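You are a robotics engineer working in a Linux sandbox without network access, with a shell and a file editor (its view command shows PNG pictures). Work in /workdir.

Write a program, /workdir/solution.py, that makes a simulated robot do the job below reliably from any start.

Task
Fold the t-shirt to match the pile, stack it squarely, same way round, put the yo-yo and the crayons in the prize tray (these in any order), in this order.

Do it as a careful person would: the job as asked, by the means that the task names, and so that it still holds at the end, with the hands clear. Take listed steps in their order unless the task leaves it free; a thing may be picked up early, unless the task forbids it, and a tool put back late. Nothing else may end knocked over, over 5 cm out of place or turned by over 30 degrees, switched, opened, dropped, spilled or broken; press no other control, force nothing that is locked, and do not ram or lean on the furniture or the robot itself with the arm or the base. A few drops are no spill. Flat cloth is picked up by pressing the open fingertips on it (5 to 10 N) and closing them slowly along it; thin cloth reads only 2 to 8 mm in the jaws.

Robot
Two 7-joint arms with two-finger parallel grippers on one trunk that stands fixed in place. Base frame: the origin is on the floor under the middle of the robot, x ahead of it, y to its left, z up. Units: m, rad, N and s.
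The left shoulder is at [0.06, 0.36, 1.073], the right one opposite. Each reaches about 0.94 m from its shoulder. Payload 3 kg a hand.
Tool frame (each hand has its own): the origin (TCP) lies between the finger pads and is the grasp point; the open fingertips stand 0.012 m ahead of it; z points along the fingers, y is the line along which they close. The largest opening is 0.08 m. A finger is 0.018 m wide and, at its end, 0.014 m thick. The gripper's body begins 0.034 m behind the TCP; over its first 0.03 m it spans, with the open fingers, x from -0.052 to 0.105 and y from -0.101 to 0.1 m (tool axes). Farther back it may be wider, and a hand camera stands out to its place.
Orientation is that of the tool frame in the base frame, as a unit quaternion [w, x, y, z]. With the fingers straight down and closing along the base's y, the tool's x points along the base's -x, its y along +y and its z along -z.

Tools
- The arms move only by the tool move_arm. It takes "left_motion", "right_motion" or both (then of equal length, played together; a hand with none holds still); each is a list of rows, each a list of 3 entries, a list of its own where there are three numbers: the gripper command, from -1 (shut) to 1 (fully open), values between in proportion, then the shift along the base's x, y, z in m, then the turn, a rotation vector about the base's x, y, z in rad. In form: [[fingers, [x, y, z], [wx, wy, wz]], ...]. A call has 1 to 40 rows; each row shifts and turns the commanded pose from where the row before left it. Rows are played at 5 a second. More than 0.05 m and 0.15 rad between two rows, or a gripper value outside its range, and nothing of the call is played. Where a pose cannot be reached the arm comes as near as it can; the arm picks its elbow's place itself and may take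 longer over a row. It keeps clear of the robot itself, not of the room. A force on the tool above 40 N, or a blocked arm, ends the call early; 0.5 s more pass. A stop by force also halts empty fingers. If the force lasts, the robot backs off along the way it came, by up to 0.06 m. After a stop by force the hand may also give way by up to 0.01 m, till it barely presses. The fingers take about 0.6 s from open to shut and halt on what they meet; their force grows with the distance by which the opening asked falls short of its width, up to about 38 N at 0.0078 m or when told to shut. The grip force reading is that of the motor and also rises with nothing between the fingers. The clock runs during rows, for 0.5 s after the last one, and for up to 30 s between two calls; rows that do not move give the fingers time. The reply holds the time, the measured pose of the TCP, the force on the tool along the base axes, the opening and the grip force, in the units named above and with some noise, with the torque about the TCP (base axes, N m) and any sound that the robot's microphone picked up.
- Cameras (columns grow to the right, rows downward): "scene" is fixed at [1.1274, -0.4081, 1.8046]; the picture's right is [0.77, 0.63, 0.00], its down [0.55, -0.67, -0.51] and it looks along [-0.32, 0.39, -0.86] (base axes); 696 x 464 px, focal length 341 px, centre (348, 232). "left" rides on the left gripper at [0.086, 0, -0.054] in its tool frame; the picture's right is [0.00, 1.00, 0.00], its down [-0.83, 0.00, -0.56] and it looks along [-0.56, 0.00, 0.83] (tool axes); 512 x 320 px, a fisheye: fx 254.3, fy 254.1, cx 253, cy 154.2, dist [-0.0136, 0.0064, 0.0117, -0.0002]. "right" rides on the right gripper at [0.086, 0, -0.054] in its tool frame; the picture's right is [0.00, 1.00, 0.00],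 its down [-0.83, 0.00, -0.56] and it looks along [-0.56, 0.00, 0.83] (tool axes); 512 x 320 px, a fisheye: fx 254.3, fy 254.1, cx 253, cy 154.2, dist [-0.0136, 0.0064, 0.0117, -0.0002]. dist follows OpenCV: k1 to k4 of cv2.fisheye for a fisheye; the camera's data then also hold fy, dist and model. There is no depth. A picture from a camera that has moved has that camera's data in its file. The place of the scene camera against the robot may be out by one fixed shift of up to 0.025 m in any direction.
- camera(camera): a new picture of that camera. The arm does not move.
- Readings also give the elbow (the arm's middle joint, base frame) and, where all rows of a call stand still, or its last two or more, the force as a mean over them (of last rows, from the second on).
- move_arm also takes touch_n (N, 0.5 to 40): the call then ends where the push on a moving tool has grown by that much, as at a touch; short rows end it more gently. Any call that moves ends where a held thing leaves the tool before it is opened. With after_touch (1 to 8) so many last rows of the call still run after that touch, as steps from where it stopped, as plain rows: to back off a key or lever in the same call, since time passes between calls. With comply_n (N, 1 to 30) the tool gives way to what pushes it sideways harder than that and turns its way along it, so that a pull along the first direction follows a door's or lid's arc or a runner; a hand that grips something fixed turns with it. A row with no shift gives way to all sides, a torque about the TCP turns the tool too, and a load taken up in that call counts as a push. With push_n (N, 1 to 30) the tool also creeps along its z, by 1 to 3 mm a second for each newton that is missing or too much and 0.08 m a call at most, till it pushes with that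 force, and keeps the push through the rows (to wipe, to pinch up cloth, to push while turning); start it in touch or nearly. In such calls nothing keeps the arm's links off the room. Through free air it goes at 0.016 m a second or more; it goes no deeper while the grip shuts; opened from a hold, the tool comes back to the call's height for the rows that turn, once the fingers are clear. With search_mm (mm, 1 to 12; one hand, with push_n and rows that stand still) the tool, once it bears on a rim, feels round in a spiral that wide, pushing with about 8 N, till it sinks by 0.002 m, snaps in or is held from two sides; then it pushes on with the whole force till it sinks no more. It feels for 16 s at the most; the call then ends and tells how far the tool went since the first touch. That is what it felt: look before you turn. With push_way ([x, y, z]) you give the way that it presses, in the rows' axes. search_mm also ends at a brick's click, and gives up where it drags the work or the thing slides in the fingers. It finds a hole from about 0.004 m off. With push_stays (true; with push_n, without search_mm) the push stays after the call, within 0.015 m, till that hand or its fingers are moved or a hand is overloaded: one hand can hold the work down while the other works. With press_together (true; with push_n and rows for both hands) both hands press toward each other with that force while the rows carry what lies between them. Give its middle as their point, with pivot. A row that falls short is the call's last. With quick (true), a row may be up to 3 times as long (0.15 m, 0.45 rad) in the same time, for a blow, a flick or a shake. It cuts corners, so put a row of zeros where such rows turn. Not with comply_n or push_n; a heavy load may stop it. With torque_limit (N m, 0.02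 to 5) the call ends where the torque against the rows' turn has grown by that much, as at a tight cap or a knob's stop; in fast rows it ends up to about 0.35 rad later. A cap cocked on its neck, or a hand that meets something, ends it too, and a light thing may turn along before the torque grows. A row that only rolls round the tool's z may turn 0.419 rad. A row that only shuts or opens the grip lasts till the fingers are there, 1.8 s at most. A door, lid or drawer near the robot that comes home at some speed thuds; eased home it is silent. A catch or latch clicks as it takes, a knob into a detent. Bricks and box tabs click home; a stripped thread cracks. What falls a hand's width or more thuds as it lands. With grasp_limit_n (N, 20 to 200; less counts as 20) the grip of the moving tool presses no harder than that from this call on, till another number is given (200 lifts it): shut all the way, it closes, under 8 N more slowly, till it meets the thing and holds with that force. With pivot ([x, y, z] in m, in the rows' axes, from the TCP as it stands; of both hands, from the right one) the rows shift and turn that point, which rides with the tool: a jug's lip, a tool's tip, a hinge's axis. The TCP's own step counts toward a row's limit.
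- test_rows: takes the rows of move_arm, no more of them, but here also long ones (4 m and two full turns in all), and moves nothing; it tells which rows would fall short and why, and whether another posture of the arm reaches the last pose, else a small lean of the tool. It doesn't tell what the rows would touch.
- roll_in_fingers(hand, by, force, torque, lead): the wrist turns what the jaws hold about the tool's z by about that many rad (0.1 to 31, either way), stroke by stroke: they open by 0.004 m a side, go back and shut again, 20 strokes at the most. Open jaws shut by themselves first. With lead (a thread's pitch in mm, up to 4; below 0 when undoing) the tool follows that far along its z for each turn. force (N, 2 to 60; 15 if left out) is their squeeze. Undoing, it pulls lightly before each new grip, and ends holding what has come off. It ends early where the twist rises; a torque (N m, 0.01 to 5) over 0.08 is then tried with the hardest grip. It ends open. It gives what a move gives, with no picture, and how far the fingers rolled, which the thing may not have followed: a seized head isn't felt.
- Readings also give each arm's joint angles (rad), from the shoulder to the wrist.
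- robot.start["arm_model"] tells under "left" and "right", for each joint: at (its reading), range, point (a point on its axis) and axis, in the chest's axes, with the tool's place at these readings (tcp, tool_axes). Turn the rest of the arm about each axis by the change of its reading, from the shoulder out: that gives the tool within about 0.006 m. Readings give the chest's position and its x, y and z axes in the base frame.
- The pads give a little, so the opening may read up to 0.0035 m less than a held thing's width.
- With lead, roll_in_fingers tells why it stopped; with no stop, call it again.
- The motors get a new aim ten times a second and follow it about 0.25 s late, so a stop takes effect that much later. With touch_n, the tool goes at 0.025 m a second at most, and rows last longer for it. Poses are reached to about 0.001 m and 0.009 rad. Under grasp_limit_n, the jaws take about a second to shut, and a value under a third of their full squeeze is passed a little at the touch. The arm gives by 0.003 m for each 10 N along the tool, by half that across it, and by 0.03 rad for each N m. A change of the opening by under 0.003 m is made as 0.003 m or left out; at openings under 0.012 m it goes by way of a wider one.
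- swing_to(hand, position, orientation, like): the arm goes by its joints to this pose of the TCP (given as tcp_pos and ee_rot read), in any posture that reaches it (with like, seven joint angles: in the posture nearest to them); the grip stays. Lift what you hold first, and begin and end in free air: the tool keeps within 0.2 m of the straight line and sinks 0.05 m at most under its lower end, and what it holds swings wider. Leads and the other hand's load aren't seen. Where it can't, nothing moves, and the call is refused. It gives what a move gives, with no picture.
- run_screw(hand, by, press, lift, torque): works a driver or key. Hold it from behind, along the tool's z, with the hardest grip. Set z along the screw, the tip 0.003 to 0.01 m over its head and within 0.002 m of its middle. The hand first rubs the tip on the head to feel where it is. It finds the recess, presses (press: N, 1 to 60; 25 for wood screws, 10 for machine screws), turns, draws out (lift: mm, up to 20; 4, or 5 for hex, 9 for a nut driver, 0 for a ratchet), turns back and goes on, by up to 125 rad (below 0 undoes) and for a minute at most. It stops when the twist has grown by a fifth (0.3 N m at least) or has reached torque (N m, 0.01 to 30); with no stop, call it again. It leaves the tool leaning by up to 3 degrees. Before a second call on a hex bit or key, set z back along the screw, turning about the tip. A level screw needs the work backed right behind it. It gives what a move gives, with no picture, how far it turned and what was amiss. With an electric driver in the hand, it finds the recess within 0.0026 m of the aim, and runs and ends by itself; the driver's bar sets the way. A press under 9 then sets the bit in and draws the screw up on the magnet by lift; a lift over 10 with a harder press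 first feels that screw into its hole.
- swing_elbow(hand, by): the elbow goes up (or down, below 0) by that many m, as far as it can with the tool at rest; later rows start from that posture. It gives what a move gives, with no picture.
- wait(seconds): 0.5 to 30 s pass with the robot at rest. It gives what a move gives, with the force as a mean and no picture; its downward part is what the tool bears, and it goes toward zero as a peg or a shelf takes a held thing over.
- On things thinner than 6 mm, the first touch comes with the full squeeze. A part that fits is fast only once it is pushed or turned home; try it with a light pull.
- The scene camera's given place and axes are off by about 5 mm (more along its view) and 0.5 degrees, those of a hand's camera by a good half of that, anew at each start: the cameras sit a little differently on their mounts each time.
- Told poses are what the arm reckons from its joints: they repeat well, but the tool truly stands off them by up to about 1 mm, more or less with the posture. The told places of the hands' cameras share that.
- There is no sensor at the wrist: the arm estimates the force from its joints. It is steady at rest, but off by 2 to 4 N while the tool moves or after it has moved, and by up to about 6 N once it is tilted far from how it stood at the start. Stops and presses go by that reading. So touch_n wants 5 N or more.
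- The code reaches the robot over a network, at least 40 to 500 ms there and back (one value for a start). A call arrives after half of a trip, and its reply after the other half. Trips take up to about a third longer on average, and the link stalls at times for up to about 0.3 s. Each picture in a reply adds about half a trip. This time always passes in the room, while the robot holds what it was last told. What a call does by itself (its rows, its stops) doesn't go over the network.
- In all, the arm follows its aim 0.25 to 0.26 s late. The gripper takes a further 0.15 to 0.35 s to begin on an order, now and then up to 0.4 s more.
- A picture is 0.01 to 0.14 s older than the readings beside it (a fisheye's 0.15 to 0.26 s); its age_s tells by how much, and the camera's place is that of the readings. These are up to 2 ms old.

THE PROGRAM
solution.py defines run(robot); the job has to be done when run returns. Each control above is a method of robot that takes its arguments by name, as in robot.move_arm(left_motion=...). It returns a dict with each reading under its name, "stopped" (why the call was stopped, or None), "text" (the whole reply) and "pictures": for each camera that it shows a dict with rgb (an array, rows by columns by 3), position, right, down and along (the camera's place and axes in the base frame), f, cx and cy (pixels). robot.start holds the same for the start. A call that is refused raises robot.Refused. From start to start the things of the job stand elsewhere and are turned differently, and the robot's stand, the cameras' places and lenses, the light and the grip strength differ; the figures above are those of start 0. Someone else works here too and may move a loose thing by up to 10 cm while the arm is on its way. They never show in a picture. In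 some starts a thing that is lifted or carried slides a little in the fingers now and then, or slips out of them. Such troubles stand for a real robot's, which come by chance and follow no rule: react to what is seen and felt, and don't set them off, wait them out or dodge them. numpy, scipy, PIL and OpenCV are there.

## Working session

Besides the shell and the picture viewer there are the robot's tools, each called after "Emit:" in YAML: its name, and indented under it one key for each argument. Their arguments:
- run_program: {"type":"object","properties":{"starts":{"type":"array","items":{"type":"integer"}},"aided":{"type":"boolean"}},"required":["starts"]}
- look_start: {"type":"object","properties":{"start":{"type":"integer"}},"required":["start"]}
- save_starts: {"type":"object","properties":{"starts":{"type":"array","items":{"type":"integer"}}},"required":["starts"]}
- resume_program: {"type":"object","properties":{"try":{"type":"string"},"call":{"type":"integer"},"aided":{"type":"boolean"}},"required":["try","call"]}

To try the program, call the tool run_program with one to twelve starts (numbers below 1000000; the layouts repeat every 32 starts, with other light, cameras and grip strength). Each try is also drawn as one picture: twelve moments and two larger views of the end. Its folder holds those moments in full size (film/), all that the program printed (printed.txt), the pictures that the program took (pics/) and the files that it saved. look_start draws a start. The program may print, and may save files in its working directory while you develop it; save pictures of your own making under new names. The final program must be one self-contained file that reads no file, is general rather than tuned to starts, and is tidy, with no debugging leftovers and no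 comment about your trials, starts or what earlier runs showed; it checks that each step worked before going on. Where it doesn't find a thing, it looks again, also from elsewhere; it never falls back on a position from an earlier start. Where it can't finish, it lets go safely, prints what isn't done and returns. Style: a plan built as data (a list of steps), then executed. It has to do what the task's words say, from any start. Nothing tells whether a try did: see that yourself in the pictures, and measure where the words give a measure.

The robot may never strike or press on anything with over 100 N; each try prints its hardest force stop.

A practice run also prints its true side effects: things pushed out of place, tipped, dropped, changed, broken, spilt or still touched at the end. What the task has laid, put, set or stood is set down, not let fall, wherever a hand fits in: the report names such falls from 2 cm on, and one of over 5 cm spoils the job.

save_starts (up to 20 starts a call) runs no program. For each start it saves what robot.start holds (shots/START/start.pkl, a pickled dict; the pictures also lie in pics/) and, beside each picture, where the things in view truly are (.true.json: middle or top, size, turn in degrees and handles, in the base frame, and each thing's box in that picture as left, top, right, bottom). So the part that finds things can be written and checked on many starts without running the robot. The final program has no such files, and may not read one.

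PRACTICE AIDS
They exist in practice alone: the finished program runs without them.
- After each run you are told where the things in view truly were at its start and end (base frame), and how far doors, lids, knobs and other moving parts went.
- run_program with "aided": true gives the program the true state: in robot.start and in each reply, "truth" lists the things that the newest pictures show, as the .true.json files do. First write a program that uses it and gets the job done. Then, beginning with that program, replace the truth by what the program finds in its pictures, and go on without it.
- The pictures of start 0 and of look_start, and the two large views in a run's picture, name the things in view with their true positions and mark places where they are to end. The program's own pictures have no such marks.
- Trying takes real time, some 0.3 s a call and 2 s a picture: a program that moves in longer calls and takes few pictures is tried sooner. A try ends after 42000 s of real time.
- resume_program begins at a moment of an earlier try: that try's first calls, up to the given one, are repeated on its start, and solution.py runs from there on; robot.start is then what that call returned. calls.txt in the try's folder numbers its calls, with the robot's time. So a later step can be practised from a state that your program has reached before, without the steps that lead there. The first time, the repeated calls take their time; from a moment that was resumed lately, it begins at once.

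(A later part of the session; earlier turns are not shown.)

```bash
cd /workdir && cat src/f_fold.py
```

```text
# ---------------------------------------------------------------- spreading and folding the shirt

INSET, STRIP_LENGTH, WORST_MISFIT = 0.018, 0.475, 0.8
# Folding a side under, per waypoint: how far inward and how high the hands go, and their share of the way to the fold.
SLEEVE_TUCK = np.array([[0, 0, 0], [0.015, 0.06, 0.3], [0.08, 0.145, 0.7], [0.19, 0.178, 1],
                        [0.125, 0.138, 1], [0.095, 0.072, 1], [-0.016, 0.022, 1]])
SIDE_TUCK = np.array([[0, 0, 0], [0.015, 0.06, 0.4], [0.06, 0.11, 0.8], [0.13, 0.115, 1], [-0.016, 0.022, 1]])
# The room that the shirt takes when it is laid out by its diagonal, which runs along y.
SPREAD_OUT = np.array([[-0.02, 0.28], [-0.02, -0.28], [0.35, -0.1], [0.33, 0.03], [0.2, 0.22]])


def shoulder_point(y):
    """The pattern's place just inside the shoulder seam at that distance from the middle line."""
    return np.array([np.interp(abs(y), *np.array([NECK_SIDE, SHOULDER_END]).T[::-1]) - INSET, y])


class Folder(Worker):
    def table_axis(self):
        return self.table.extent.angle + np.pi / 2

    def plan_drawing_out(self, shirt, corner):
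        spare = {hand: reach_to_spare(hand, corner.grip) for hand in SIDE}
        hand = 'right' if spare['right'] > min(0.02, spare['left']) else 'left'
        hanging = DIAGONAL - 0.01
        cloth = covering(np.array([[0.03, 0], [-0.3, 0.1], [-hanging, 0.08], [-hanging, -0.08], [-0.3, -0.1]]))
        holds = [(hand, [0, 0], LEANING_REACH), (hand, [-hanging - 0.035, 0], UPRIGHT_REACH)]
        holds += [('right', [0, 0], LEANING_REACH)]
        holds += [('left', [0.08 - hanging, aside], UPRIGHT_REACH) for aside in (0.08, -0.08)]
        to_the_right = angles_about(self.table_axis() + np.pi, 0.6)
        _, goal, heading = self.table.best_site(cloth, holds, to_the_right, shirt.middle)
        log('draw_out', hand, corner.grip, _, goal, heading)  #dbg
        twist = wrap(heading - bearing(corner.pointing)) + np.pi / 2
        route, = lay_routes([corner.grip], [goal], [descent(hanging, hanging)], way(heading), wrap(twist))
        return self.plan_paths([{hand: Grip(turned(corner.pointing, np.pi / 2), route[:-1])}]), goal, way(heading)

    def draw_out(self, shirt):
        """Lifts the heap by a corner and lays it out long. The hand keeps hold; returns it and the way it went."""
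        def promise(corner):
            """The shirt's own corners stick out far and are about square; those on the near side are seen best."""
            spare = min(0, max(reach_to_spare(hand, corner.grip) for hand in SIDE), self.table.room(corner.grip) + 0.02)
            offset = corner.place - shirt.middle
            known = self.first_corner is not None and length(corner.place - self.first_corner) < 0.06
            return length(offset) - 0.1 * offset[0] - 0.15 * abs(corner.sharpness - 0.7) + 10 * spare + 0.1 * known
        for corner in sorted(shirt.corners, key=promise, reverse=True):
            with suppress(OutOfReach):
                paths, goal, direction = self.plan_drawing_out(shirt, corner)
                self.pinch(paths, 0.045)
                self.lift_and_lay(paths)
                self.first_corner, self.table.things['shirt'].centre = goal, goal - direction * DIAGONAL / 2
                return *paths, direction
        raise Trouble('no corner of the shirt is within reach')

    def plan_spread(self, places, closings, near, sleeve_hand, trail):
        """Plans to lay the shirt out between a sleeve's tip and the opposite corner of the hem.

        It trails away from the robot (1) or toward it (-1). The hand at the sleeve has to reach the trailing
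        shoulder afterwards."""
        span, hanging = places['left'] - places['right'], 0.37
        ends = {hand: np.array([0, side * (length(span) - 0.01) / 2]) for hand, side in SIDE.items()}
        cloth = covering(SPREAD_OUT * [trail, SIDE[sleeve_hand]])
        holds = [(hand, end + [trail * back, 0], reach) for hand, end in ends.items()
                 for back, reach in ((0, LEANING_REACH), (hanging + 0.035, RAISED_REACH))]
        holds.append((sleeve_hand, [trail * 0.27, 0], UPRIGHT_REACH))
        _, origin, angle = self.table.best_site(cloth, holds, angles_about(self.table_axis() - np.pi / 2, 0.6), near)
        log('spread', length(span), _, origin, angle)  #dbg
        routes = lay_routes([places[hand] for hand in SIDE], origin + turned(list(ends.values()), angle),
                            [descent(hanging, hanging)] * 2, -trail * way(angle))
        return {hand: Grip(closings[hand], route) for hand, route in zip(SIDE, routes)}

    def open_out(self, shirt):
        """Takes a corner and then the one that hangs lowest from it, and lays the shirt out between the two.

        The first corner belongs in the right hand. If that cannot reach it, the left one brings it over.
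        Should the two not be the ends of a diagonal, the next try begins with the second."""
        hand, direction = self.draw_out(shirt)
        held = self.arms.pose(hand)[:2]
        if hand == 'left':
            self.let_go([hand], 0.02 * direction)
            shirt = self.see_shirt()
            held = max(shirt.corners, key=lambda c: c.place @ direction).grip
        elif not (shirt := self.shirt_in(self.look(held - 0.42 * direction, 0.45, 'left'))):
            raise Trouble('the shirt is not in sight')
        corner = max(shirt.corners, key=lambda c: length(c.place - held) + 0.15 * c.sharpness)
        if length(corner.grip - held) < 0.75 * DIAGONAL:
            if hand == 'right':
                self.let_go([hand])
            self.first_corner = corner.place
            return
        closings = {'right': turned(direction, np.pi / 2), 'left': turned(corner.pointing, np.pi / 2)}
        self.lay(self.plan_spread({'right': held, 'left': corner.grip}, closings, shirt.middle, 'right', -1))
        self.first_corner = self.arms.pose('left')[:2]

    def lay_site(self, hands, points, near, ignore=()):
        """Where to lay the shirt that the hands hold by two points of one side, the first at the shoulder.

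        They have to reach its other side as well, and both have to reach its waist."""
        side, half = np.sign(points[0][1]), self.half_width
        cloth = covering(PATTERN[::9])
        held_edge = np.interp(cloth[:, 0], (HEM[0], 0), (HEM[1] + 0.01, half + 0.025))
        cloth[:, 1] = side * np.minimum(side * cloth[:, 1], held_edge)
        holds = []
        for hand, point, waist_reach in zip(hands, points, (NEAR_HAND_REACH, FAR_HAND_REACH)):
            holds += [(hand, point, UPRIGHT_REACH), (hand, [point[0], -side * half], LEANING_REACH),
                      (hand, [point[0], -side * (SLEEVE[1] + 0.035)], RAISED_REACH),
                      (hand, [WAIST, SIDE[hand] * 0.08], waist_reach)]
        angles = angles_about(self.table_axis() + np.pi * (hands[0] == 'right'), 0.9)

        def in_the_way(necks, angle):
            """The cost of dragging the folded strip along, or else of moving the pile's berth aside."""
            berth = turned(along_edges(self.berth.corners(), 0.04) - necks[:, None], -angle)
            x, y = berth[..., 0] - WAIST, berth[..., 1]
            along = STRIP_LENGTH / 2 + 0.04 - x * np.sign(x.mean(1))[:, None]
            aside = half + 0.04 - y * np.sign(y.mean(1))[:, None]
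            along, aside = (np.max(need * (other > 0.02), 1, initial=0)
                            for need, other in ((along, aside), (aside, along)))
            return np.minimum(0.5 * along + 10 * np.maximum(along - 0.17, 0), 0.5 * aside + 60 * aside ** 2)

        def drawback(necks, angle):
            overhang = np.maximum(0.02 - sample(self.table.from_edge, necks[:, None] + turned(cloth, angle)).min(1), 0)
            return 5 * overhang + (in_the_way(necks, angle) if self.berth else 0)
        return self.table.best_site(cloth, holds, angles, near, ignore, drawback)

    def lay(self, grips):
        """Lays the shirt out with both hands. Waypoints in the air that lie too far off are drawn in."""
        for row in range(1, len(LIFT) + len(LAY) - 2):
            for hand in 2 * list(SIDE):
                outward = grips[hand].route[row, :2] - SHOULDER[hand][:2]
                for grip in grips.values():
                    grip.route[row, :2] -= unit(outward) * max(0, length(outward) - RAISED_REACH[1])
        paths = self.plan_paths([grips])
        middle_line = np.mean([grip.route[len(LIFT):, :2] for grip in grips.values()], 0)
        self.pinch(paths)
        self.lift_and_lay(paths, taut=True)
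        self.let_go(paths, 0.02 * unit(middle_line[-1] - middle_line[0]))
        self.table.things['shirt'].centre = middle_line.mean(0)

    def plan_flat(self, shirt, side, least_flatness=0.5):
        """Plans to take a shoulder and the hem's corner below it and lay the shirt flat, face up."""
        points = np.array([shoulder_point(side * (self.half_width + 0.01)), (HEM + [0.015, -0.015]) * [1, side]])
        cloth = GRID[shirt.blob]
        away = length(cloth - shirt.place((HEM + [-0.03, 0.03]) * [1, side]))
        if away.min() > 0.14 or shirt.flatness(points[0], 0.045) < least_flatness:
            return None
        places = np.array([shirt.inside(shirt.spot(points[0])), cloth[away < away.min() + 0.032].mean(0)])
        doubt = away.min() - 0.1 * shirt.flatness(SLEEVE * [1, side], 0.1)
        if not shirt.face_up:
            points, side = points * [1, -1], -side
        points[1] = points[0] + unit(points[1] - points[0]) * length(places[1] - places[0])
        above_middle = np.abs(points[:, 1]) - PINCH_GAP / 2
        descents = [descent(above + SLEEVE[1], above + edge[1]) for above, edge in zip(above_middle, (SLEEVE, HEM))]
        plans = []
        for hands in (('left', 'right'), ('right', 'left')):
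            awkward = sum(10 * max(0, -reach_to_spare(hand, place)) for hand, place in zip(hands, places))
            awkward += 10 * max(0, SIDE[hands[0]] * (places[1] - places[0])[1] - 0.05)
            if awkward < 0.5:
                misfit, neck, angle = self.lay_site(hands, points, shirt.middle)
                direction = turned([0, side], angle)
                goals = neck + turned(points, angle) - direction * PINCH_GAP / 2
                routes = lay_routes(places, goals, descents, direction)
                grips = {hand: Grip(way(shirt.angle + np.pi / 2), route) for hand, route in zip(hands, routes)}
                plans.append((misfit + awkward + doubt, grips))
                log('plan_lay', hands, misfit, neck, wrap(angle), direction)  #dbg
        return min(plans, key=lambda plan: plan[0], default=None)

    def plan_unfolding(self, shirt, side):
        """Plans to lift a folded strip by one side, so that the other falls open. That should be the faulty one."""
        x, y = turned(shirt.outline - shirt.neck, -shirt.angle).T
        fault = np.abs(side * y[(np.abs(x - WAIST + 0.01) < 0.19) & (side * y > 0)] - self.half_width).max(initial=0)
        plan = self.plan_flat(shirt, side, least_flatness=0)
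        return plan and (plan[0] + np.interp(fault, (0.012, 0.03), (0, 0.3)), plan[1])

    def plan_diagonal(self, shirt, side):
        """Plans to take a sleeve's tip and the opposite corner of the hem, and to lay the shirt with its chest up."""
        corners = [shirt.corner_at(SLEEVE * [1, side], 0.07), shirt.corner_at(HEM * [1, -side], 0.06)]
        if not all(corners):
            return None
        sleeve_hand = 'left' if corners[0].place[1] > corners[1].place[1] else 'right'
        corners = dict(zip((sleeve_hand, OTHER[sleeve_hand]), corners))
        spare = min(reach_to_spare(hand, corner.grip) for hand, corner in corners.items())
        left, right = corners['left'].place, corners['right'].place
        neck_beyond = (shirt.neck - left) @ turned(right - left, np.pi / 2) > 0
        trail = 1 if neck_beyond == shirt.face_up else -1
        places = {hand: corner.grip for hand, corner in corners.items()}
        closings = {hand: turned(corner.pointing, np.pi / 2) for hand, corner in corners.items()}
        return -spare, self.plan_spread(places, closings, shirt.middle, sleeve_hand, trail)

    def fold_line(self, side):
        """The two ends of a side's fold in the pattern."""
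        return np.array([shoulder_point(side * self.half_width), [HEM[0] + INSET, side * self.half_width]])

    def lies_flat(self, shirt):
        ends = np.array([self.fold_line(side) for side in (1, -1)])
        spare = max(min(reach_to_spare(hand, shirt.place(ends[:, 0])).min(),
                        reach_to_spare(OTHER[hand], shirt.place(ends[:, 1])).min())
                    for hand in SIDE)
        log('   flat?', shirt.face_up, spare, shirt.flatness(HEM * [1, 0], 0.11), shirt.flatness(0 * HEM, 0.1), [shirt.flatness(SLEEVE * [1, side], 0.1) for side in (1, -1)])  #dbg
        return (shirt.recognised and shirt.print_shows() and spare > 0 and shirt.flatness(HEM * [1, 0], 0.11) > 0.75
                and shirt.flatness(np.zeros(2), 0.1) > 0.7)

    def lay_by(self, planner, shirt):
        """Lays the shirt out anew, from the side that suits best. Returns whether there was one."""
        plans = [plan for side in (1, -1) if (plan := planner(shirt, side)) and plan[0] < WORST_MISFIT]
        for _, grips in sorted(plans, key=lambda plan: plan[0]):
            with suppress(OutOfReach):
                log('DO', planner.__name__)  #dbg
                self.lay(grips)
                return True
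        return False

    def lay_flat(self):
        half_done, self.shirt, turn_over = self.shirt, None, False
        if half_done:
            self.lay_by(self.plan_unfolding, half_done)
        for _ in range(4):
            shirt = self.see_shirt()
            if self.lies_flat(shirt):
                self.shirt = shirt
                return
            turn_over = shirt.recognised and not (shirt.face_up or turn_over)
            planners = (self.plan_diagonal, self.plan_flat) if turn_over else (self.plan_flat, self.plan_diagonal)
            if not (shirt.recognised and any(self.lay_by(planner, shirt) for planner in planners)):
                self.open_out(shirt)
        raise Trouble('the shirt does not lie flat')

    def plan_fold(self, shirt, side, narrower, deeper_at_hem=0.0):
        """The shoulders widen when they are stacked, and a sleeve draws more cloth under with it.

        A short flap at the hem would slip out again."""
        outline, outward = shirt.align(self.heading), turned([0, side], self.heading)
        widths = self.half_width - narrower - np.array([0.008, 0.004])
        hem = outline[outline[:, 0] < outline[:, 0].min() + 0.05]
        sleeve_out = (side * outline[:, 1]).max() > HEM[1] + 0.035
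        deeper_at_hem += 0.6 * np.clip(HEM[1] - (side * hem[:, 1]).max(), 0, 0.03 if sleeve_out else 0.01)
        line = np.array([shoulder_point(side * (widths[0] + 0.008 * sleeve_out)),
                         [HEM[0], side * (widths[1] - deeper_at_hem)]])
        line[0, 0] = turned(shirt.spot(line[0]) - shirt.neck, -shirt.angle)[0]
        line[1, 0] = hem[length(hem - line[1] + [0.02, 0]).argmin(), 0] + INSET
        places = [shirt.inside(place) for place in shirt.place(line)]
        line[:, 1] = side * (widths - 0.0135)
        back, up, share = (SLEEVE_TUCK if sleeve_out else SIDE_TUCK).T
        grips = []
        for place, goal, end in zip(places, shirt.place(line), (1, -1)):
            taut = 0.01 * end * np.minimum(up / 0.07, 1) * share
            track = place + np.outer(share, goal - place) - np.outer(back, outward) + np.outer(taut, way(shirt.angle))
            grips.append(Grip(outward, np.c_[track, np.maximum(up, PINCH_HEIGHT), 0 * up]))
        log('fold_under', side, sleeve_out, deeper_at_hem, turned(places - shirt.neck, -shirt.angle).ravel())  #dbg
        return self.plan_paths([dict(zip(SIDE, grips)), dict(zip(SIDE, grips[::-1]))])

    def fold_under(self, shirt, side, narrower=0.0):
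        """Lifts one side by its fold line till the flap hangs, and lays it back so that this trails underneath.

        Jaws that have to close askew crease the cloth toward the hem's corner, so they take hold further in."""
        paths = self.plan_fold(shirt, side, narrower)
        if any(side * wrap(path[0, 3] - self.heading, np.pi) < -0.3 for path in paths.values()):
            paths = self.plan_fold(shirt, side, narrower, deeper_at_hem=0.014)
        self.pinch(paths)
        top = paths['left'][:, 2].argmax() + 1
        for part in (slice(1, top), slice(top, None)):
            self.arms.move({hand: path[part] for hand, path in paths.items()}, speed=0.16, ease=3)
            self.check_held(paths)
            part.start == 1 and snap(self)  #dbg
        self.let_go(paths, turned([0, 0.02 * side], self.heading))

    def see_strip(self):
        """Looks at the shirt with its sides folded in. Returns its outline in the axes of its box."""
        shirt = self.shirt = self.see_shirt(height=0.45)
        box = Box.around(shirt.outline).facing(self.heading)
        x, y = box.local(shirt.outline).T
        sides = [(np.abs(x + 0.01) < 0.3 * box.size[0]) & (y * side > 0) for side in (1, -1)]
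        slant = np.mean([np.polyfit(x[edge], y[edge], 1)[0] for edge in sides])
        self.strip = Box.around(shirt.outline, box.angle + slant)
        shirt.align(self.strip.angle)
        return self.strip.local(shirt.outline)

    def fold_sides(self):
        """Folds under the side whose sleeve lies spread out, then the other one unless it lies folded already."""
        shirt, self.shirt = self.shirt, None
        first = max((1, -1), key=lambda side: shirt.flatness(SLEEVE * [1, side], 0.1))
        self.heading = shirt.angle
        self.fold_under(shirt, first)
        shirt = self.see_shirt(0.55)
        box, (x, y) = Box.around(shirt.outline).facing(self.heading), shirt.align(self.heading).T
        if box.size[1] < 2 * self.half_width + 0.02:
            return
        if not shirt.print_shows() or abs(wrap(box.angle - self.heading)) > 0.2 or box.size[0] < STRIP_LENGTH - 0.04:
            raise Trouble('the shirt has lost its shape')
        excess = np.max(first * y[np.abs(x - WAIST) < 0.02], initial=0) - self.half_width
        log('   excess', excess)  #dbg
        self.fold_under(shirt, -first, np.clip(excess / 2, -0.008, 0.008))

    def check_strip(self):
        """A strip that is uneven, but still lies straight and face up, is kept in mind to be laid out again."""
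        x, y = self.see_strip().T
        edges = np.abs(y[np.abs(x + 0.02) < 0.18])
        log('   strip', self.strip, 'widths', [np.ptp(np.r_[0, y[np.abs(x - k) < 0.01]]).round(3) for k in (-0.2, -0.1, 0, 0.1, 0.18)], 'print', self.strip.local(self.shirt.neck), edges.min().round(3), edges.max().round(3))  #dbg
        if not self.shirt.face_up or self.strip.size[0] < STRIP_LENGTH - 0.06 or self.strip.size[1] > 2 * HEM[1]:
            self.shirt = None
            raise Trouble('the shirt has lost its shape')
        if (abs(self.strip.local(self.shirt.neck)[1]) > 0.018 or self.strip.size[0] < STRIP_LENGTH - 0.017
                or np.abs(edges - self.half_width).max() > 0.024 or self.strip.size[1] > 2 * self.half_width + 0.037):
            raise Trouble('the sides are not folded evenly')
```

```bash
cd /workdir && cat src/g_stack.py src/i_plan.py
```

```text
# ---------------------------------------------------------------- the pile

# The waist is pinched well inside its edges and through every layer, or the hanging flaps would swing open.
WAIST_INSET, WAIST_GAP, ALL_LAYERS = 0.038, 0.06, 0.0051
HALF_HANGING = NECK_SIDE[0] - WAIST - WAIST_GAP / 2 + 0.01
FOLD_HOLD = np.array([-0.09, 0.06])
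# While the halves hang, the fingers point toward each other (a share per waypoint), so that the sides do not flare.
ROLL = np.array([0, 1, 1, 1, 1, 1, 1, 0.8, 0.3, 0, 0])
GYRATION = 0.088
FOLDED_THICKNESS = 0.035
# The pile looks so much smaller than it is, since its edges are rounded, and its sides run together at this angle.
ROUNDING, PILE_TAPER = np.array([0.013, 0.007]), 0.045
BARE_TILTS, COVERED_TILTS = (0, -0.15, -0.3), (0.5, 0.4)


def steered(pile, goal):
    """How near to the goal one push takes the pile when the fingers slip along its side, as tilted ones do."""
    shift, turn = goal.centre - pile.centre, wrap(goal.angle - pile.angle)
    skew = wrap(bearing(shift) - turn / 2 - pile.angle, np.pi / 2)
    heading = way(bearing(shift) - skew * 0.04 / (shift @ shift + 0.04))
    return Box(pile.centre + shift @ heading * heading, pile.size, goal.angle)


def print_width(letters):
    """Of a print that is given in the pile's axes. A pleat makes it narrower."""
    return np.ptp(np.percentile(letters[:, 1], (1, 99))) if len(letters) else 0.0


class Stacker(Folder):
    def cloth_on_pile(self, height):
        """The outline and the print of what lies at that height where the pile is."""
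        last = self.table.things['pile']
        centre, clear_of_strip = last.centre, self.strip.outside(GRID) > 0 if self.strip else True
        for distance, margin in ((0.42, 0.075), (0.47, 0.045), (0.55, 0.18)):
            picture = self.look(centre, distance)
            view = picture.from_above(self.table.z + height)
            draw(self, picture, None, along_edges(last.corners(), 0.008), height, last.centre, (180, 144))  #dbg
            nearby = last.outside(GRID) < (margin if self.home else 0.18)
            for blob in things_in(view, 'cloth', nearby & clear_of_strip)[:1]:
                centre = GRID[blob].mean(0)
                size_fits = not self.home or 0.75 < blob.sum() * CELL ** 2 / last.size.prod() < 1.3
                if size_fits and wholly_seen(hull(blob), view):
                    return outline_of(blob), lettering(blob, view)
        raise Trouble('the pile is not as it should be')

    def see_pile(self):
        """Looks at the pile from above. The angle of its box is the way from the print to the collar."""
        outline, letters = self.cloth_on_pile(0.75 * self.table.pile_height)
        pile, last = Box.around(outline), self.table.things['pile']
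        if self.home and np.abs(pile.facing(last.angle).size - self.home.size).max() > 0.025:
            raise Trouble('the pile has lost its shape')
        if self.home:
            pile = pile.facing(last.angle)
        elif len(letters) * CELL ** 2 > 0.4 * PRINT_AREA:
            pile = pile.facing(pile.angle + np.pi / 2 * pile.local(letters).std(0).argmin())
            pile = pile.facing(pile.angle + np.pi * (pile.local(letters)[:, 0].mean() > 0))
            self.smooth_print = print_width(pile.local(letters))
        else:
            raise Trouble('the print on the pile does not show')
        self.table.things['pile'] = pile
        log('pile', self.table.things['pile'])  #dbg
        return self.table.things['pile']

    def measure_pile(self):
        table = self.table
        near_corner = max(table.things['pile'].corners(0.05),
                          key=lambda corner: max(reach_to_spare(hand, corner) for hand in SIDE))
        table.pile_height = self.feel_height(near_corner, table.z + 0.06) - table.z
        self.home = self.see_pile()
        self.half_width = self.home.size[1] / 2 - 0.0055
        self.berth = next(self.berths(), None)
        log('berth', self.berth)  #dbg

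    def berths(self, strip=None):
        """Where one push could take the pile for both hands to lay the shirt on it, the best first."""
        pile, found, ignore = self.table.things['pile'], [], ['pile'] if strip else ['pile', *TOYS]
        shifts = 0.02 * np.array(list(product(range(-25, 26), repeat=2)))
        skews, centres = wrap(bearing(shifts) - pile.angle, np.pi / 2), pile.centre + shifts
        for turn in angles_about(0, 0.75):
            outline = centres[:, None] + turned(along_edges(pile.corners(), 0.05) - pile.centre, turn)
            room = self.table.room(outline, ignore)
            fits = (np.minimum(room, strip.outside(outline) - 0.005) if strip else room).min(1) > 0.01
            askew = np.abs(skews - turn / 2) * shifts.any(1)
            fits &= (askew < min(0.3, 0.45 - abs(turn) / 2)) & (abs(turn) <= 3 * length(shifts))
            fits |= ~shifts.any(1) & (turn == 0)
            costs = length(shifts) + 0.1 * abs(turn) + 0.2 * askew + 0.1 * shifts.any(1)
            for hand, side in SIDE.items():
                laid, raised = (centres + turned(FOLD_HOLD * [1, side] + [back, 0], pile.angle + turn)
                                for back in (0, HALF_HANGING + 0.035))
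                spare = np.minimum(reach_to_spare(hand, laid, STACKING_REACH),
                                   reach_to_spare(hand, raised, RAISED_REACH))
                costs += 4 * np.maximum(0.04 - spare, 0)
                costs += sum(2 * np.maximum(-reach_to_spare(arm, laid, (0.28, 1)), 0) for arm in SIDE)
                fits &= spare > 0
            found += [(costs[i], Box(centres[i], pile.size, pile.angle + turn)) for i in np.flatnonzero(fits)]
        for cost, berth in sorted(found, key=lambda item: item[0])[:150]:
            berth = pile if np.array_equal(berth.centre, pile.centre) else berth
            berth.cost = cost
            pushes = (pile, berth, BARE_TILTS), (berth, steered(berth, self.home), COVERED_TILTS)
            if berth is pile or all(self.plan_push(*push, ignore, slack=0.005) for push in pushes):
                yield berth

    def plan_push(self, pile, goal, tilts, ignore=('pile',), slack=0.018):
        """A hand and its poses for pushing the pile by its lowest shirt.

        A tilt keeps the hand off what lies on top; the pile is then brought sideways by a swerve."""
        shift, turn = goal.centre - pile.centre, wrap(goal.angle - pile.angle)
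        face = pile.facing(bearing(shift) - turn / 2)
        skew = wrap(bearing(shift) - turn / 2 - face.angle)
        swerve, slant = skew * (tilts == COVERED_TILTS), PILE_TAPER * np.sin(face.angle - pile.angle)
        balanced = -face.size[0] / 2 * np.tan(skew - swerve) - GYRATION ** 2 * turn / max(length(shift), 0.01)

        def pose(aside, yaw, tilt, share, off=0.0, up=0.0):
            bend = swerve * share * (1 - share)
            angle = face.angle + share * turn + 6 * bend
            centre = pile.centre + share * shift + bend * (2 * share - 1) * turned(shift, np.pi / 2)
            place = centre + turned([-face.size[0] / 2 - 0.009 - off * (1 + tilt / 2), aside], angle)
            return np.r_[place, self.table.z + 0.002 + fingertip_drop(tilt) + up, yaw + angle - face.angle,
                         tilt * way(angle - slant)]
        stations = [(0, 0.025, 0.08), (0, 0.025), *zip(np.linspace(0, 1, 7)), (1, 0.025), (1, 0.025, 0.08)]
        hands = [(hand, yaw) for hand in sorted(SIDE, key=lambda hand: -SIDE[hand] * pile.centre[1])
                 for yaw in yaws_for(hand, pile.centre + shift / 2, way(face.angle - slant + np.pi / 2))]
        asides = np.clip(balanced + np.array([0, 0.025, -0.025]), -0.045, 0.045)
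        for aside, camera_high, tilt, (hand, yaw) in product(asides, (True, False), tilts, hands):
            if camera_high != ((np.cos(yaw - face.angle) < 0) == (tilt > 0)):
                continue
            path = np.array([pose(aside, yaw, tilt, *station) for station in stations])
            path[[0, -1]] = [shifted(hand, raised, 0) for raised in path[[0, -1]]]
            if not (overstretch(hand, path[:, :3], path[:, 4:]).max() > slack
                    or np.abs(path[:, 3] - middle_yaw(hand, path)).max() > YAW_PLAY
                    or any(self.table.clash(station, WIDE_OPEN, ignore) for station in path)):
                return hand, path
        return None

    def push_pile(self, goal, tilts):
        pile = self.table.things['pile']
        hand, path = self.plan_push(pile, goal, tilts) or (None, None)
        if not hand or self.arms.shortfall({hand: path}) > 0.004:
            raise OutOfReach('the pile is out of reach')
        log('push', hand, path[2], path[-3])  #dbg
        self.arms.gap[hand] = WIDE_OPEN
        self.arms.travel({**ASIDE, hand: path[0]}, self.table.z + 0.16)
        stuck = self.arms.move({hand: path[1:-2]}, speed=0.025, touch_n=18)
        start, end = path[2], self.arms.pose(hand)
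        turn = end[3] - start[3]
        self.table.things['pile'] = Box(end[:2] + turned(pile.centre - start[:2], turn), pile.size, pile.angle + turn)
        self.arms.move({hand: end + path[-2:] - path[-3]}, speed=0.1)
        if stuck:
            raise Trouble('the pile does not slide')

    def plan_stacking(self, pile, shift=np.zeros(2), most_cost=2.5):
        """Plans to pinch both sides of the strip halfway between collar and hem, and to lay it on the pile."""
        x, y = self.strip.local(self.shirt.outline).T
        hem, collar = np.median(x[(x < 0) & (np.abs(y) < 0.07)]), x.max()
        over_the_edge = max(0, STRIP_LENGTH - (collar - hem)) * -np.sign(self.strip.local(pile.centre)[0])
        waist = (hem + collar + over_the_edge) / 2 + 0.003
        edges = [np.median(y[(np.abs(x - waist) < 0.02) & (y * side > 0)]) - side * WAIST_INSET
                 for side in SIDE.values()]
        hold = np.array([FOLD_HOLD[0], np.ptp(edges) / 2 + 0.005])
        places, goals = self.strip.place([[waist, edge] for edge in edges]) + shift, pile.place([hold, hold * [1, -1]])
        routes = lay_routes(places, goals, [descent(HALF_HANGING, HALF_HANGING)] * 2, -way(pile.angle),
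                            base=self.table.pile_height + 0.006, lift=STRAIGHT_LIFT)
        roll = ROLL * np.interp(np.ptp(y[x > collar - 0.1]) - pile.size[1], (-0.009, 0.015), (0.17, 0.26))
        inward = unit((routes[1] - routes[0])[:, :2]) * roll[:, None]
        grips = {hand: Grip(way(self.strip.angle), route, SIDE[hand] * inward) for hand, route in zip(SIDE, routes)}
        return self.plan_paths([grips], most_cost)

    def choose_berth(self):
        """The best berth that the arms can serve, and how far the strip has to give way to it along its length."""
        strip, options = self.strip, []
        away = -np.sign(strip.local(self.table.things['pile'].centre)[0]) * way(strip.angle)
        for distance in np.arange(0, 0.18, 0.04):
            moved = Box(strip.centre + distance * away, strip.size, strip.angle)
            on_toys = sum(max(0, 0.03 - moved.outside(self.table.things[toy].centre)) for toy in TOYS)
            bother = distance and distance + 0.06 + 3 * on_toys
            options += [(berth.cost + bother, berth, distance * away)
                        for berth in islice(self.berths(moved), 0, 21, 10)]
        for most_cost, (_, berth, shift) in product((1.0, 1.6), sorted(options, key=lambda option: option[0])):
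            with suppress(Trouble):
                self.plan_stacking(berth, shift, most_cost)
                log('berth', berth, shift, [round(o[0], 2) for o in options])  #dbg
                return berth, shift
        raise Trouble('there is no room for the pile where both hands reach')

    def drag_strip(self, shift):
        strip = self.strip
        end = strip.centre + unit(shift) * (strip.size[0] / 2 - 0.035)
        route = [np.r_[end + share * (shift + 0.01 * unit(shift)), up, 0]
                 for share, up in ((0, PINCH_HEIGHT), (0, 0.022), (1, 0.022))]
        paths = self.plan_paths([{hand: Grip(shift, np.array(route))} for hand in SIDE])
        self.pinch(paths)
        self.arms.move({hand: path[1:] for hand, path in paths.items()}, speed=0.06)
        self.let_go(paths, 0.01 * unit(shift))
        self.table.things['shirt'].centre = strip.centre + shift / 2
        self.see_strip()

    def fetch_pile(self):
        berth, shift = self.choose_berth()
        if shift.any():
            self.drag_strip(shift)
        if berth is not self.table.things['pile']:
            self.push_pile(berth, BARE_TILTS)
        self.see_pile()
        self.see_strip()
        self.stacking = self.plan_stacking(self.table.things['pile'])

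    def stack(self):
        """Lifts the strip by its waist, so that it folds in half, and lays it on the pile."""
        pile, paths = self.table.things['pile'], self.stacking
        self.shirt = self.strip = None
        self.pinch(paths, WAIST_GAP, ALL_LAYERS, -0.003)
        self.lift_and_lay(paths, speed=0.18)
        self.let_go(paths, -0.02 * way(pile.angle))
        self.on_pile = Box(np.zeros(2), pile.size, 0)

    def see_stacked(self):
        """The stacked shirt's outline, its print and the box round its body, in the pile's axes."""
        pile = self.table.things['pile']
        outline, letters = map(pile.local, self.cloth_on_pile(self.table.pile_height + FOLDED_THICKNESS / 2))
        x, y = (outline - outline.mean(0)).T
        sides = [(np.abs(x) < 0.07) & (y * side > 0) for side in (1, -1)]
        return outline, letters, Box.around(outline, np.mean([np.polyfit(x[edge], y[edge], 1)[0] for edge in sides]))

    def check_stack(self):
        pile, self.table.pile_topping = self.table.things['pile'], FOLDED_THICKNESS
        outline, letters, self.on_pile = self.see_stacked()
        x, y = self.on_pile.local(outline).T
        sticking_out = max(np.max(y * side) - np.median(side * y[(np.abs(x) < 0.08) & (y * side > 0)])
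                           for side in (1, -1))
        off_edges = np.abs(np.abs([outline.min(0), outline.max(0)]) - pile.size / 2).max()
        off_middle = abs(self.on_pile.local(letters.mean(0))[1]) if len(letters) else np.inf
        log('final', pile.size, outline.min(0), outline.max(0), 'size', self.on_pile.size, 'out/edge/mid/turn', np.array([sticking_out, off_edges, off_middle, self.on_pile.angle]), 'widths', np.array([np.ptp(y[np.abs(x - k) < 0.008]) for k in (-0.08, 0, 0.07)])); snap(self)  #dbg
        off_size = np.abs(self.on_pile.size - np.minimum(pile.size, self.home.size) - ROUNDING).max()
        pleated = print_width(letters) < 0.915 * self.smooth_print
        if pleated or sticking_out > 0.014 or off_edges > 0.024 or off_middle > 0.016 or off_size > 0.022:
            raise Trouble('the shirt does not lie neatly')

    def unstack(self):
        """Takes the shirt off the pile by its shoulders and lays it out on the table."""
        pile, points = self.table.things['pile'], np.array([shoulder_point(side * 0.085) for side in SIDE.values()])
        _, neck, angle = self.lay_site(('right', 'left'), self.fold_line(-1), pile.centre)
        hanging, self.table.pile_topping = points[0, 0] - HEM[0], 0
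        shoulders = pile.place(self.on_pile.place(points + [self.on_pile.size[0] / 2 - 0.02, 0]))
        routes = lay_routes(shoulders, neck + turned(points, angle), [descent(hanging, hanging)] * 2, way(angle))
        for route in routes:
            route[0, 2] += self.table.pile_height + 0.006
        paths = self.plan_paths([{hand: Grip(way(pile.angle), route) for hand, route in zip(SIDE, routes)}])
        self.pinch(paths)
        self.on_pile, self.heading, self.table.things['shirt'].centre = None, angle, neck + WAIST * way(angle)
        self.lift_and_lay(paths)
        self.let_go(paths, 0.02 * way(angle))
        self.see_strip()

    def find_pile_again(self):
        """Updates the pile's place: by the shirt on it, if that hides it."""
        if not self.on_pile:
            return self.see_pile()
        last, seen = self.table.things['pile'], self.see_stacked()[2]
        angle = last.angle + seen.angle - self.on_pile.angle
        self.table.things['pile'] = Box(last.place(seen.centre) - turned(self.on_pile.centre, angle), last.size, angle)
        log('final', self.table.things['pile'].centre - self.home.centre, angle - self.home.angle, 'size', seen.size); snap(self)  #dbg
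        return self.table.things['pile']

    def return_pile(self):
        for allowed in (0.015, 0.03, 0.04):
            if not self.home or length(self.table.things['pile'].centre - self.home.centre) < allowed:
                return
            with suppress(OutOfReach):
                self.push_pile(steered(self.table.things['pile'], self.home), COVERED_TILTS)
                self.find_pile_again()
        raise Trouble('the pile is not back in its place')


# ---------------------------------------------------------------- the plan

@dataclass
class Step:
    """One step of the job. After a failure, mend runs and the plan goes on from so many steps back.

    When the tries are used up, or the clock is past the step's patience (s), the job goes on if the step is not
    vital; otherwise only the steps that tidy up follow."""
    aim: str
    action: Callable
    tries: int = 3
    back: int = 0
    mend: Callable = None
    vital: bool = True
    tidies: bool = False
    patience: float = np.inf


PLAN = [
    Step('find the things on the table', Job.survey, tries=2),
    Step('feel the height of the table', Job.feel_table),
    Step('measure the pile', Job.measure_pile),
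    Step('choose where to spread the shirt', Job.choose_work_area, tries=1),
    Step('move the toys out of the way', Job.clear_work_area, tries=5, mend=Job.find_toys, vital=False),
    Step('lay the shirt flat', Job.lay_flat, tries=4, patience=800),
    Step('fold its sides under', Job.fold_sides, tries=4, back=1, patience=750),
    Step('see that they are even', Job.check_strip, tries=4, back=2, patience=750),
    Step('slide the pile to where both hands reach it', Job.fetch_pile, mend=Job.see_pile),
    Step('fold the shirt in half onto the pile', Job.stack, back=2, patience=800),
    Step('see that it lies neatly', Job.check_stack, back=5, mend=Job.unstack, vital=False, patience=650),
    Step('bring the tray within reach', Job.draw_tray_in, tries=1, vital=False),
    Step('slide the pile back', Job.return_pile, tries=5, mend=Job.find_pile_again, vital=False, tidies=True),
    *(Step(f'put the {toy} in the tray', partial(Job.put_in_tray, name=toy), tries=8, vital=False) for toy in TOYS),
    Step('see that both toys lie in the tray', Job.check_tray, tries=2, back=2, vital=False),
    Step('take the hands away', Job.withdraw, tidies=True),
]


def attempt(job, action):
    """Returns whether the action worked. If not, whatever the reason, the hands have let go."""
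    try:
        action(job)
        return True
    except Exception as trouble:
        print('Trouble:', trouble)
        log('trouble', trouble); isinstance(trouble, Trouble) or print(__import__('traceback').format_exc()[-600:])  #dbg
        with suppress(Trouble, job.arms.robot.Refused):
            job.back_off()
        return False


def run(robot):
    job, failures, done = Job(robot), Counter(), {}
    index, given_up = 0, False
    while index < len(PLAN):
        step = PLAN[index]
        log('STEP', step.aim)  #dbg
        done[step.aim] = (step.tidies or not given_up) and attempt(job, step.action)
        if not done[step.aim] and (step.tidies or not given_up):
            failures[index] += 1
            if failures[index] % step.tries and job.arms.reading['clock'] < step.patience:
                if not step.mend or attempt(job, step.mend) or not job.on_pile:
                    index -= step.back
                continue
            given_up = given_up or step.vital
        index += 1
    undone = [aim for aim in done if not done[aim]]
    print('Not done: ' + '; '.join(undone) if undone else 'All done.')
```

```bash
cd /workdir && cat src/a_head.py src/d_table.py && grep -n "def choose_work_area" -A60 src/h_toys.py
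```

```text
"""Fold a t-shirt like those on its pile, stack it there, then put the two toys in the prize tray."""
from collections import Counter
from contextlib import suppress
from dataclasses import dataclass
from functools import partial
from itertools import islice, product
import re
from typing import Callable
import os, pickle, sys, time  #dbg

import cv2
import numpy as np
from scipy import ndimage
from scipy.spatial import cKDTree
from scipy.spatial.transform import Rotation
LOG = open('log.txt', 'w') if os.path.basename(os.path.dirname(os.getcwd())) == 'runs' else None  #dbg
DBG = os.environ.get('DBG')  #dbg
def log(*a): print(*a, file=LOG or sys.stdout, flush=True)  #dbg
np.set_printoptions(precision=3, suppress=True, linewidth=200)  #dbg


class Trouble(Exception):
    """A step did not go as it should."""


class OutOfReach(Trouble):
    """The arms cannot carry out a plan. Nothing has moved."""


# ---------------------------------------------------------------- plane geometry

def unit(v):
    return np.asarray(v, float) / (np.linalg.norm(v, axis=-1, keepdims=True) + 1e-12)


def length(v):
    return np.linalg.norm(v, axis=-1)


def bearing(v):
    return np.arctan2(v[..., 1], v[..., 0])


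def way(angle):
    return np.stack([np.cos(angle), np.sin(angle)], -1)


def wrap(angle, period=2 * np.pi):
    return (angle + period / 2) % period - period / 2


def turned(points, angle):
    return np.asarray(points) @ way(np.array([angle, angle + np.pi / 2]))


def at_height(xy, z):
    xy = np.asarray(xy, float)[..., :2]
    return np.concatenate([xy, np.full_like(xy[..., :1], z)], -1)


def along_edges(corners, step):
    """Evenly spaced points round a polygon."""
    pairs = zip(corners, np.roll(corners, -1, 0))
    return np.vstack([np.linspace(p, q, max(1, round(length(q - p) / step)), endpoint=False) for p, q in pairs])


def covering(corners, step=0.05):
    """Points round a polygon and across its inside."""
    rim = along_edges(corners, step)
    return np.vstack([rim, (rim[::2] + rim.mean(0)) / 2, rim.mean(0)])


def edge_directions(outline, reach=2):
    return unit(np.roll(outline, -reach, 0) - np.roll(outline, reach, 0))


@dataclass
class Box:
    """A rectangle on the table; size[0] is measured along its angle."""
    centre: np.ndarray
    size: np.ndarray
    angle: float

    @classmethod
    def around(cls, points, angle=None):
        """The tightest box round the points: at the given angle, else with its long side first."""
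        if angle is None:
            _, size, degrees = cv2.minAreaRect(np.float32(points * 1000))
            angle = np.radians(degrees + 90 * (size[1] > size[0]))
        local = turned(points, -angle)
        return cls(turned((local.min(0) + local.max(0)) / 2, angle), np.ptp(local, axis=0), angle)

    def facing(self, direction):
        """The same box, with its angle that of the side nearest to the direction."""
        quarters = round(float(wrap(direction - self.angle)) / (np.pi / 2))
        return Box(self.centre, np.roll(self.size, quarters), wrap(self.angle + quarters * np.pi / 2))

    def local(self, points):
        return turned(points - self.centre, -self.angle)

    def place(self, points):
        return self.centre + turned(points, self.angle)

    def corners(self, inset=0.0):
        return self.place(np.array([[1, 1], [-1, 1], [-1, -1], [1, -1]]) * (self.size / 2 - inset))

    def outside(self, points):
        """How far each point lies beyond the box's edges (below 0 inside)."""
        return (np.abs(self.local(points)) - self.size / 2).max(-1)


# ---------------------------------------------------------------- what is on the table

TOYS = ('crayons', 'yo-yo')
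HEIGHT = {'yo-yo': 0.032, 'crayons': 0.02, 'tray': 0.03}
LEAST_AREA = {'yo-yo': 0.0012, 'crayons': 0.0015, 'tray': 0.01, 'cloth': 0.012}


def things_in(view, kind, region):
    """The blobs of one kind within a region, with their prints and highlights filled in."""
    mask = view[kind] & region
    if kind != 'cloth':
        mask = ~opened(~mask, 0.015)
    return blobs(opened(ndimage.binary_fill_holes(mask), 1.5 * CELL), LEAST_AREA[kind])


def wholly_seen(blob, view):
    return view['seen'][depth(blob) > -0.008].all()


def gripper_skin(gap):
    """Points on the fingers and on the gripper's body, in the tool's axes."""
    fingers = product((-0.011, 0.011), np.outer((1, -1), (gap / 2, gap / 2 + 0.016)).ravel(), (FINGERTIP,))
    body = product(np.linspace(-0.052, 0.105, 12), np.linspace(-0.1, 0.1, 11), (-0.034, -0.1))
    return np.array([*fingers, *body])


class Table:
    """The table top and the things on it, from pictures taken high above it."""

    def __init__(self, pictures, z):
        self.pictures, self.z = pictures, z
        views = [picture.from_above(z) for picture in pictures]
        bare, legible, seen = (np.sum([view[kind] for view in views], 0) for kind in ('table', 'legible', 'seen'))
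        found = blobs(opened(bare > legible / 2, 0.01), 0.1)
        if not found:
            raise Trouble('no table in sight')
        self.extent = Box.around(GRID[found[0]]).facing(0)
        beyond = self.extent.outside(GRID)
        self.top = hull(blobs(opened((bare > 0) & (beyond < 0), 0.01), 0.1)[0])
        self.things = {}
        for picture in pictures:
            self.note(picture, picture.from_above(z + 0.02))
        known = np.any([view[kind] for view in views for kind in LEAST_AREA], 0)
        unknown = (beyond < -0.01) & ~known & (bare == 0) & (seen > 0)
        unknown &= depth(unknown & (legible > 0)) > -0.03
        self.from_edge = depth(self.top)
        standing = [hull(blob) for blob in blobs(opened(unknown, 0.025), 0.015) if self.from_edge[blob].max() > 0.03]
        self.from_fixtures = -depth(np.any([np.zeros_like(unknown), *standing], 0))
        self.fixtures = self.from_fixtures < 0  #dbg
        self.pile_height, self.pile_topping = 0.06, 0

    def note(self, picture, view):
        """Keeps, for each thing, the sighting from most nearly above it."""
        found = [(kind, blob) for kind in HEIGHT for blob in things_in(view, kind, self.top)[:1]]
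        for blob in things_in(view, 'cloth', self.top)[:2]:
            square = blob.sum() * CELL ** 2 > 0.85 * Box.around(GRID[blob]).size.prod()
            found.append(('pile' if square else 'shirt', blob))
        for name, blob in found:
            box = Box.around(GRID[blob])
            box.slant = length(box.centre - picture.position[:2]) + (not wholly_seen(blob, view))
            if name not in self.things or box.slant < self.things[name].slant:
                self.things[name] = box

    def room(self, points, ignore=()):
        """How far each point is from the table's edge and from the things on it."""
        gaps = [box.outside(points) - 0.02 * (name == 'pile')
                for name, box in self.things.items() if name != 'shirt' and name not in ignore]
        return np.min([sample(self.from_edge, points), sample(self.from_fixtures, points), *gaps], 0)

    def relief(self, points, ignore=()):
        """How high things stand at each point."""
        heights = [np.clip(3.2 * (0.005 - sample(self.from_fixtures, points)), 0, 0.3)]
        for name, height in {**HEIGHT, 'pile': self.pile_height + self.pile_topping}.items():
            if name in self.things and name not in ignore:
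                beyond = self.things[name].outside(points[..., :2])
                heights.append(height * ((beyond < 0.003) & ((beyond > -0.008) | (name != 'tray'))))
        return np.max(heights, 0)

    def clash(self, pose, gap, ignore=(), shifts=np.zeros(3)):
        """How deep the gripper would stand in things, at the pose or at each shift from it."""
        skin = gripper_skin(gap) @ tool_axes(pose).T + pose[:3] + shifts[..., None, :]
        heights = self.relief(skin, ignore)
        return np.max((self.z + heights - skin[..., 2]) * (heights > 0), -1, initial=0)

    def straddles(self, pose, gap, ignore=()):
        """Whether anything would stand under the fingertips or between them."""
        tips = np.array([*product((-0.011, 0.011), np.linspace(-1, 1, 13) * (gap / 2 + 0.016), (FINGERTIP,))])
        return self.relief(tips @ tool_axes(pose).T + pose[:3], ignore).any()

    def best_site(self, cloth, holds, angles, near, ignore=(), extra_cost=None):
        """Where a piece of work fits: the cloth's points on free table, each hold (hand, point, reach) within reach.

        The angles come in order of preference. Returns the misfit, and the place and angle of the work's axes."""
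        origins = GRID[::6, ::6][self.from_edge[::6, ::6] > -0.1]
        sites = []
        for angle in angles:
            cramped = np.maximum(0.025 - self.room(origins[:, None] + turned(cloth, angle), ignore), 0)
            misfit = cramped.max(1) + 60 * cramped.max(1) ** 2 + 3 * cramped.mean(1)
            misfit += 0.02 * length(origins + turned(cloth.mean(0), angle) - near) + 0.02 * abs(angle - angles[0])
            if extra_cost:
                misfit += extra_cost(origins, angle)
            for hand, point, reach in holds:
                places = origins + turned(point, angle)
                spare = reach_to_spare(hand, places, reach)
                misfit += (1.5 if reach == RAISED_REACH else 5) * np.maximum(0.01 - spare, 0)
                misfit += 0.15 * np.maximum(0.07 - spare, 0)
                if reach != RAISED_REACH:
                    clearance = 0.1 if reach == LEANING_REACH else 0.08
                    hemmed_in = np.maximum(clearance - sample(self.from_fixtures, places), 0)
                    misfit += (6 if reach == FAR_HAND_REACH else 2) * hemmed_in
                    misfit += sum(0.3 * np.maximum(0.1 - self.things[toy].outside(places), 0)
                                  for toy in TOYS if toy not in ignore)
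            sites.append((misfit.min(), origins[misfit.argmin()], angle))
        return min(sites, key=lambda site: site[0])


def angles_about(angle, play, step=0.15):
    return angle + np.array(sorted(np.arange(-round(play / step), round(play / step) + 1) * step, key=abs))


298:    def choose_work_area(self):
299-        misfit, neck, angle = self.lay_site(('right', 'left'), self.fold_line(-1), self.home.centre, TOYS)
300-        if misfit > WORST_MISFIT:
301-            raise Trouble('there is no room within reach to spread the shirt')
302-        self.work_area = Box.around(neck + turned(PATTERN, angle), angle)
303-
304-    def clear_work_area(self):
305-        """Moves aside any toy that lies where the shirt is to be spread."""
306-        area, heap = self.work_area, self.table.things['shirt']
307-        lane = Box.around(np.vstack([self.home.corners(), (self.berth or self.home).corners()]))
308-        places = GRID[::8, ::8][self.table.from_edge[::8, ::8] > 0.05]
309-        places = places[np.minimum(heap.outside(places), lane.outside(places)) > 0.08]
310-        for name in 3 * TOYS:
311-            if area.outside(self.table.things[name].corners()).min() < 0.04:
312-                toy = self.find(name)
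313-
314-                def misfit(spots, rim):
315-                    outline = spots[:, None] + rim
316-                    return (np.maximum(0.12 - area.outside(outline).min(1), 0) + 0.03 * length(spots - toy.centre)
317-                            + 3 * np.maximum(0.035 - self.table.room(outline, [name]).min(1), 0))
318-                plan = self.plan_carry(name, places, misfit)
319-                log('park', name, area, plan)  #dbg
320-                if plan and area.outside(plan[3][:2]) > area.outside(toy.centre) + 0.02:
321-                    self.carry(name, *plan[1:])
322-
323-    def withdraw(self):
324-        self.arms.travel(ASIDE, self.table.z + 0.2 if self.table else LOOKOUT['left'][2])
```

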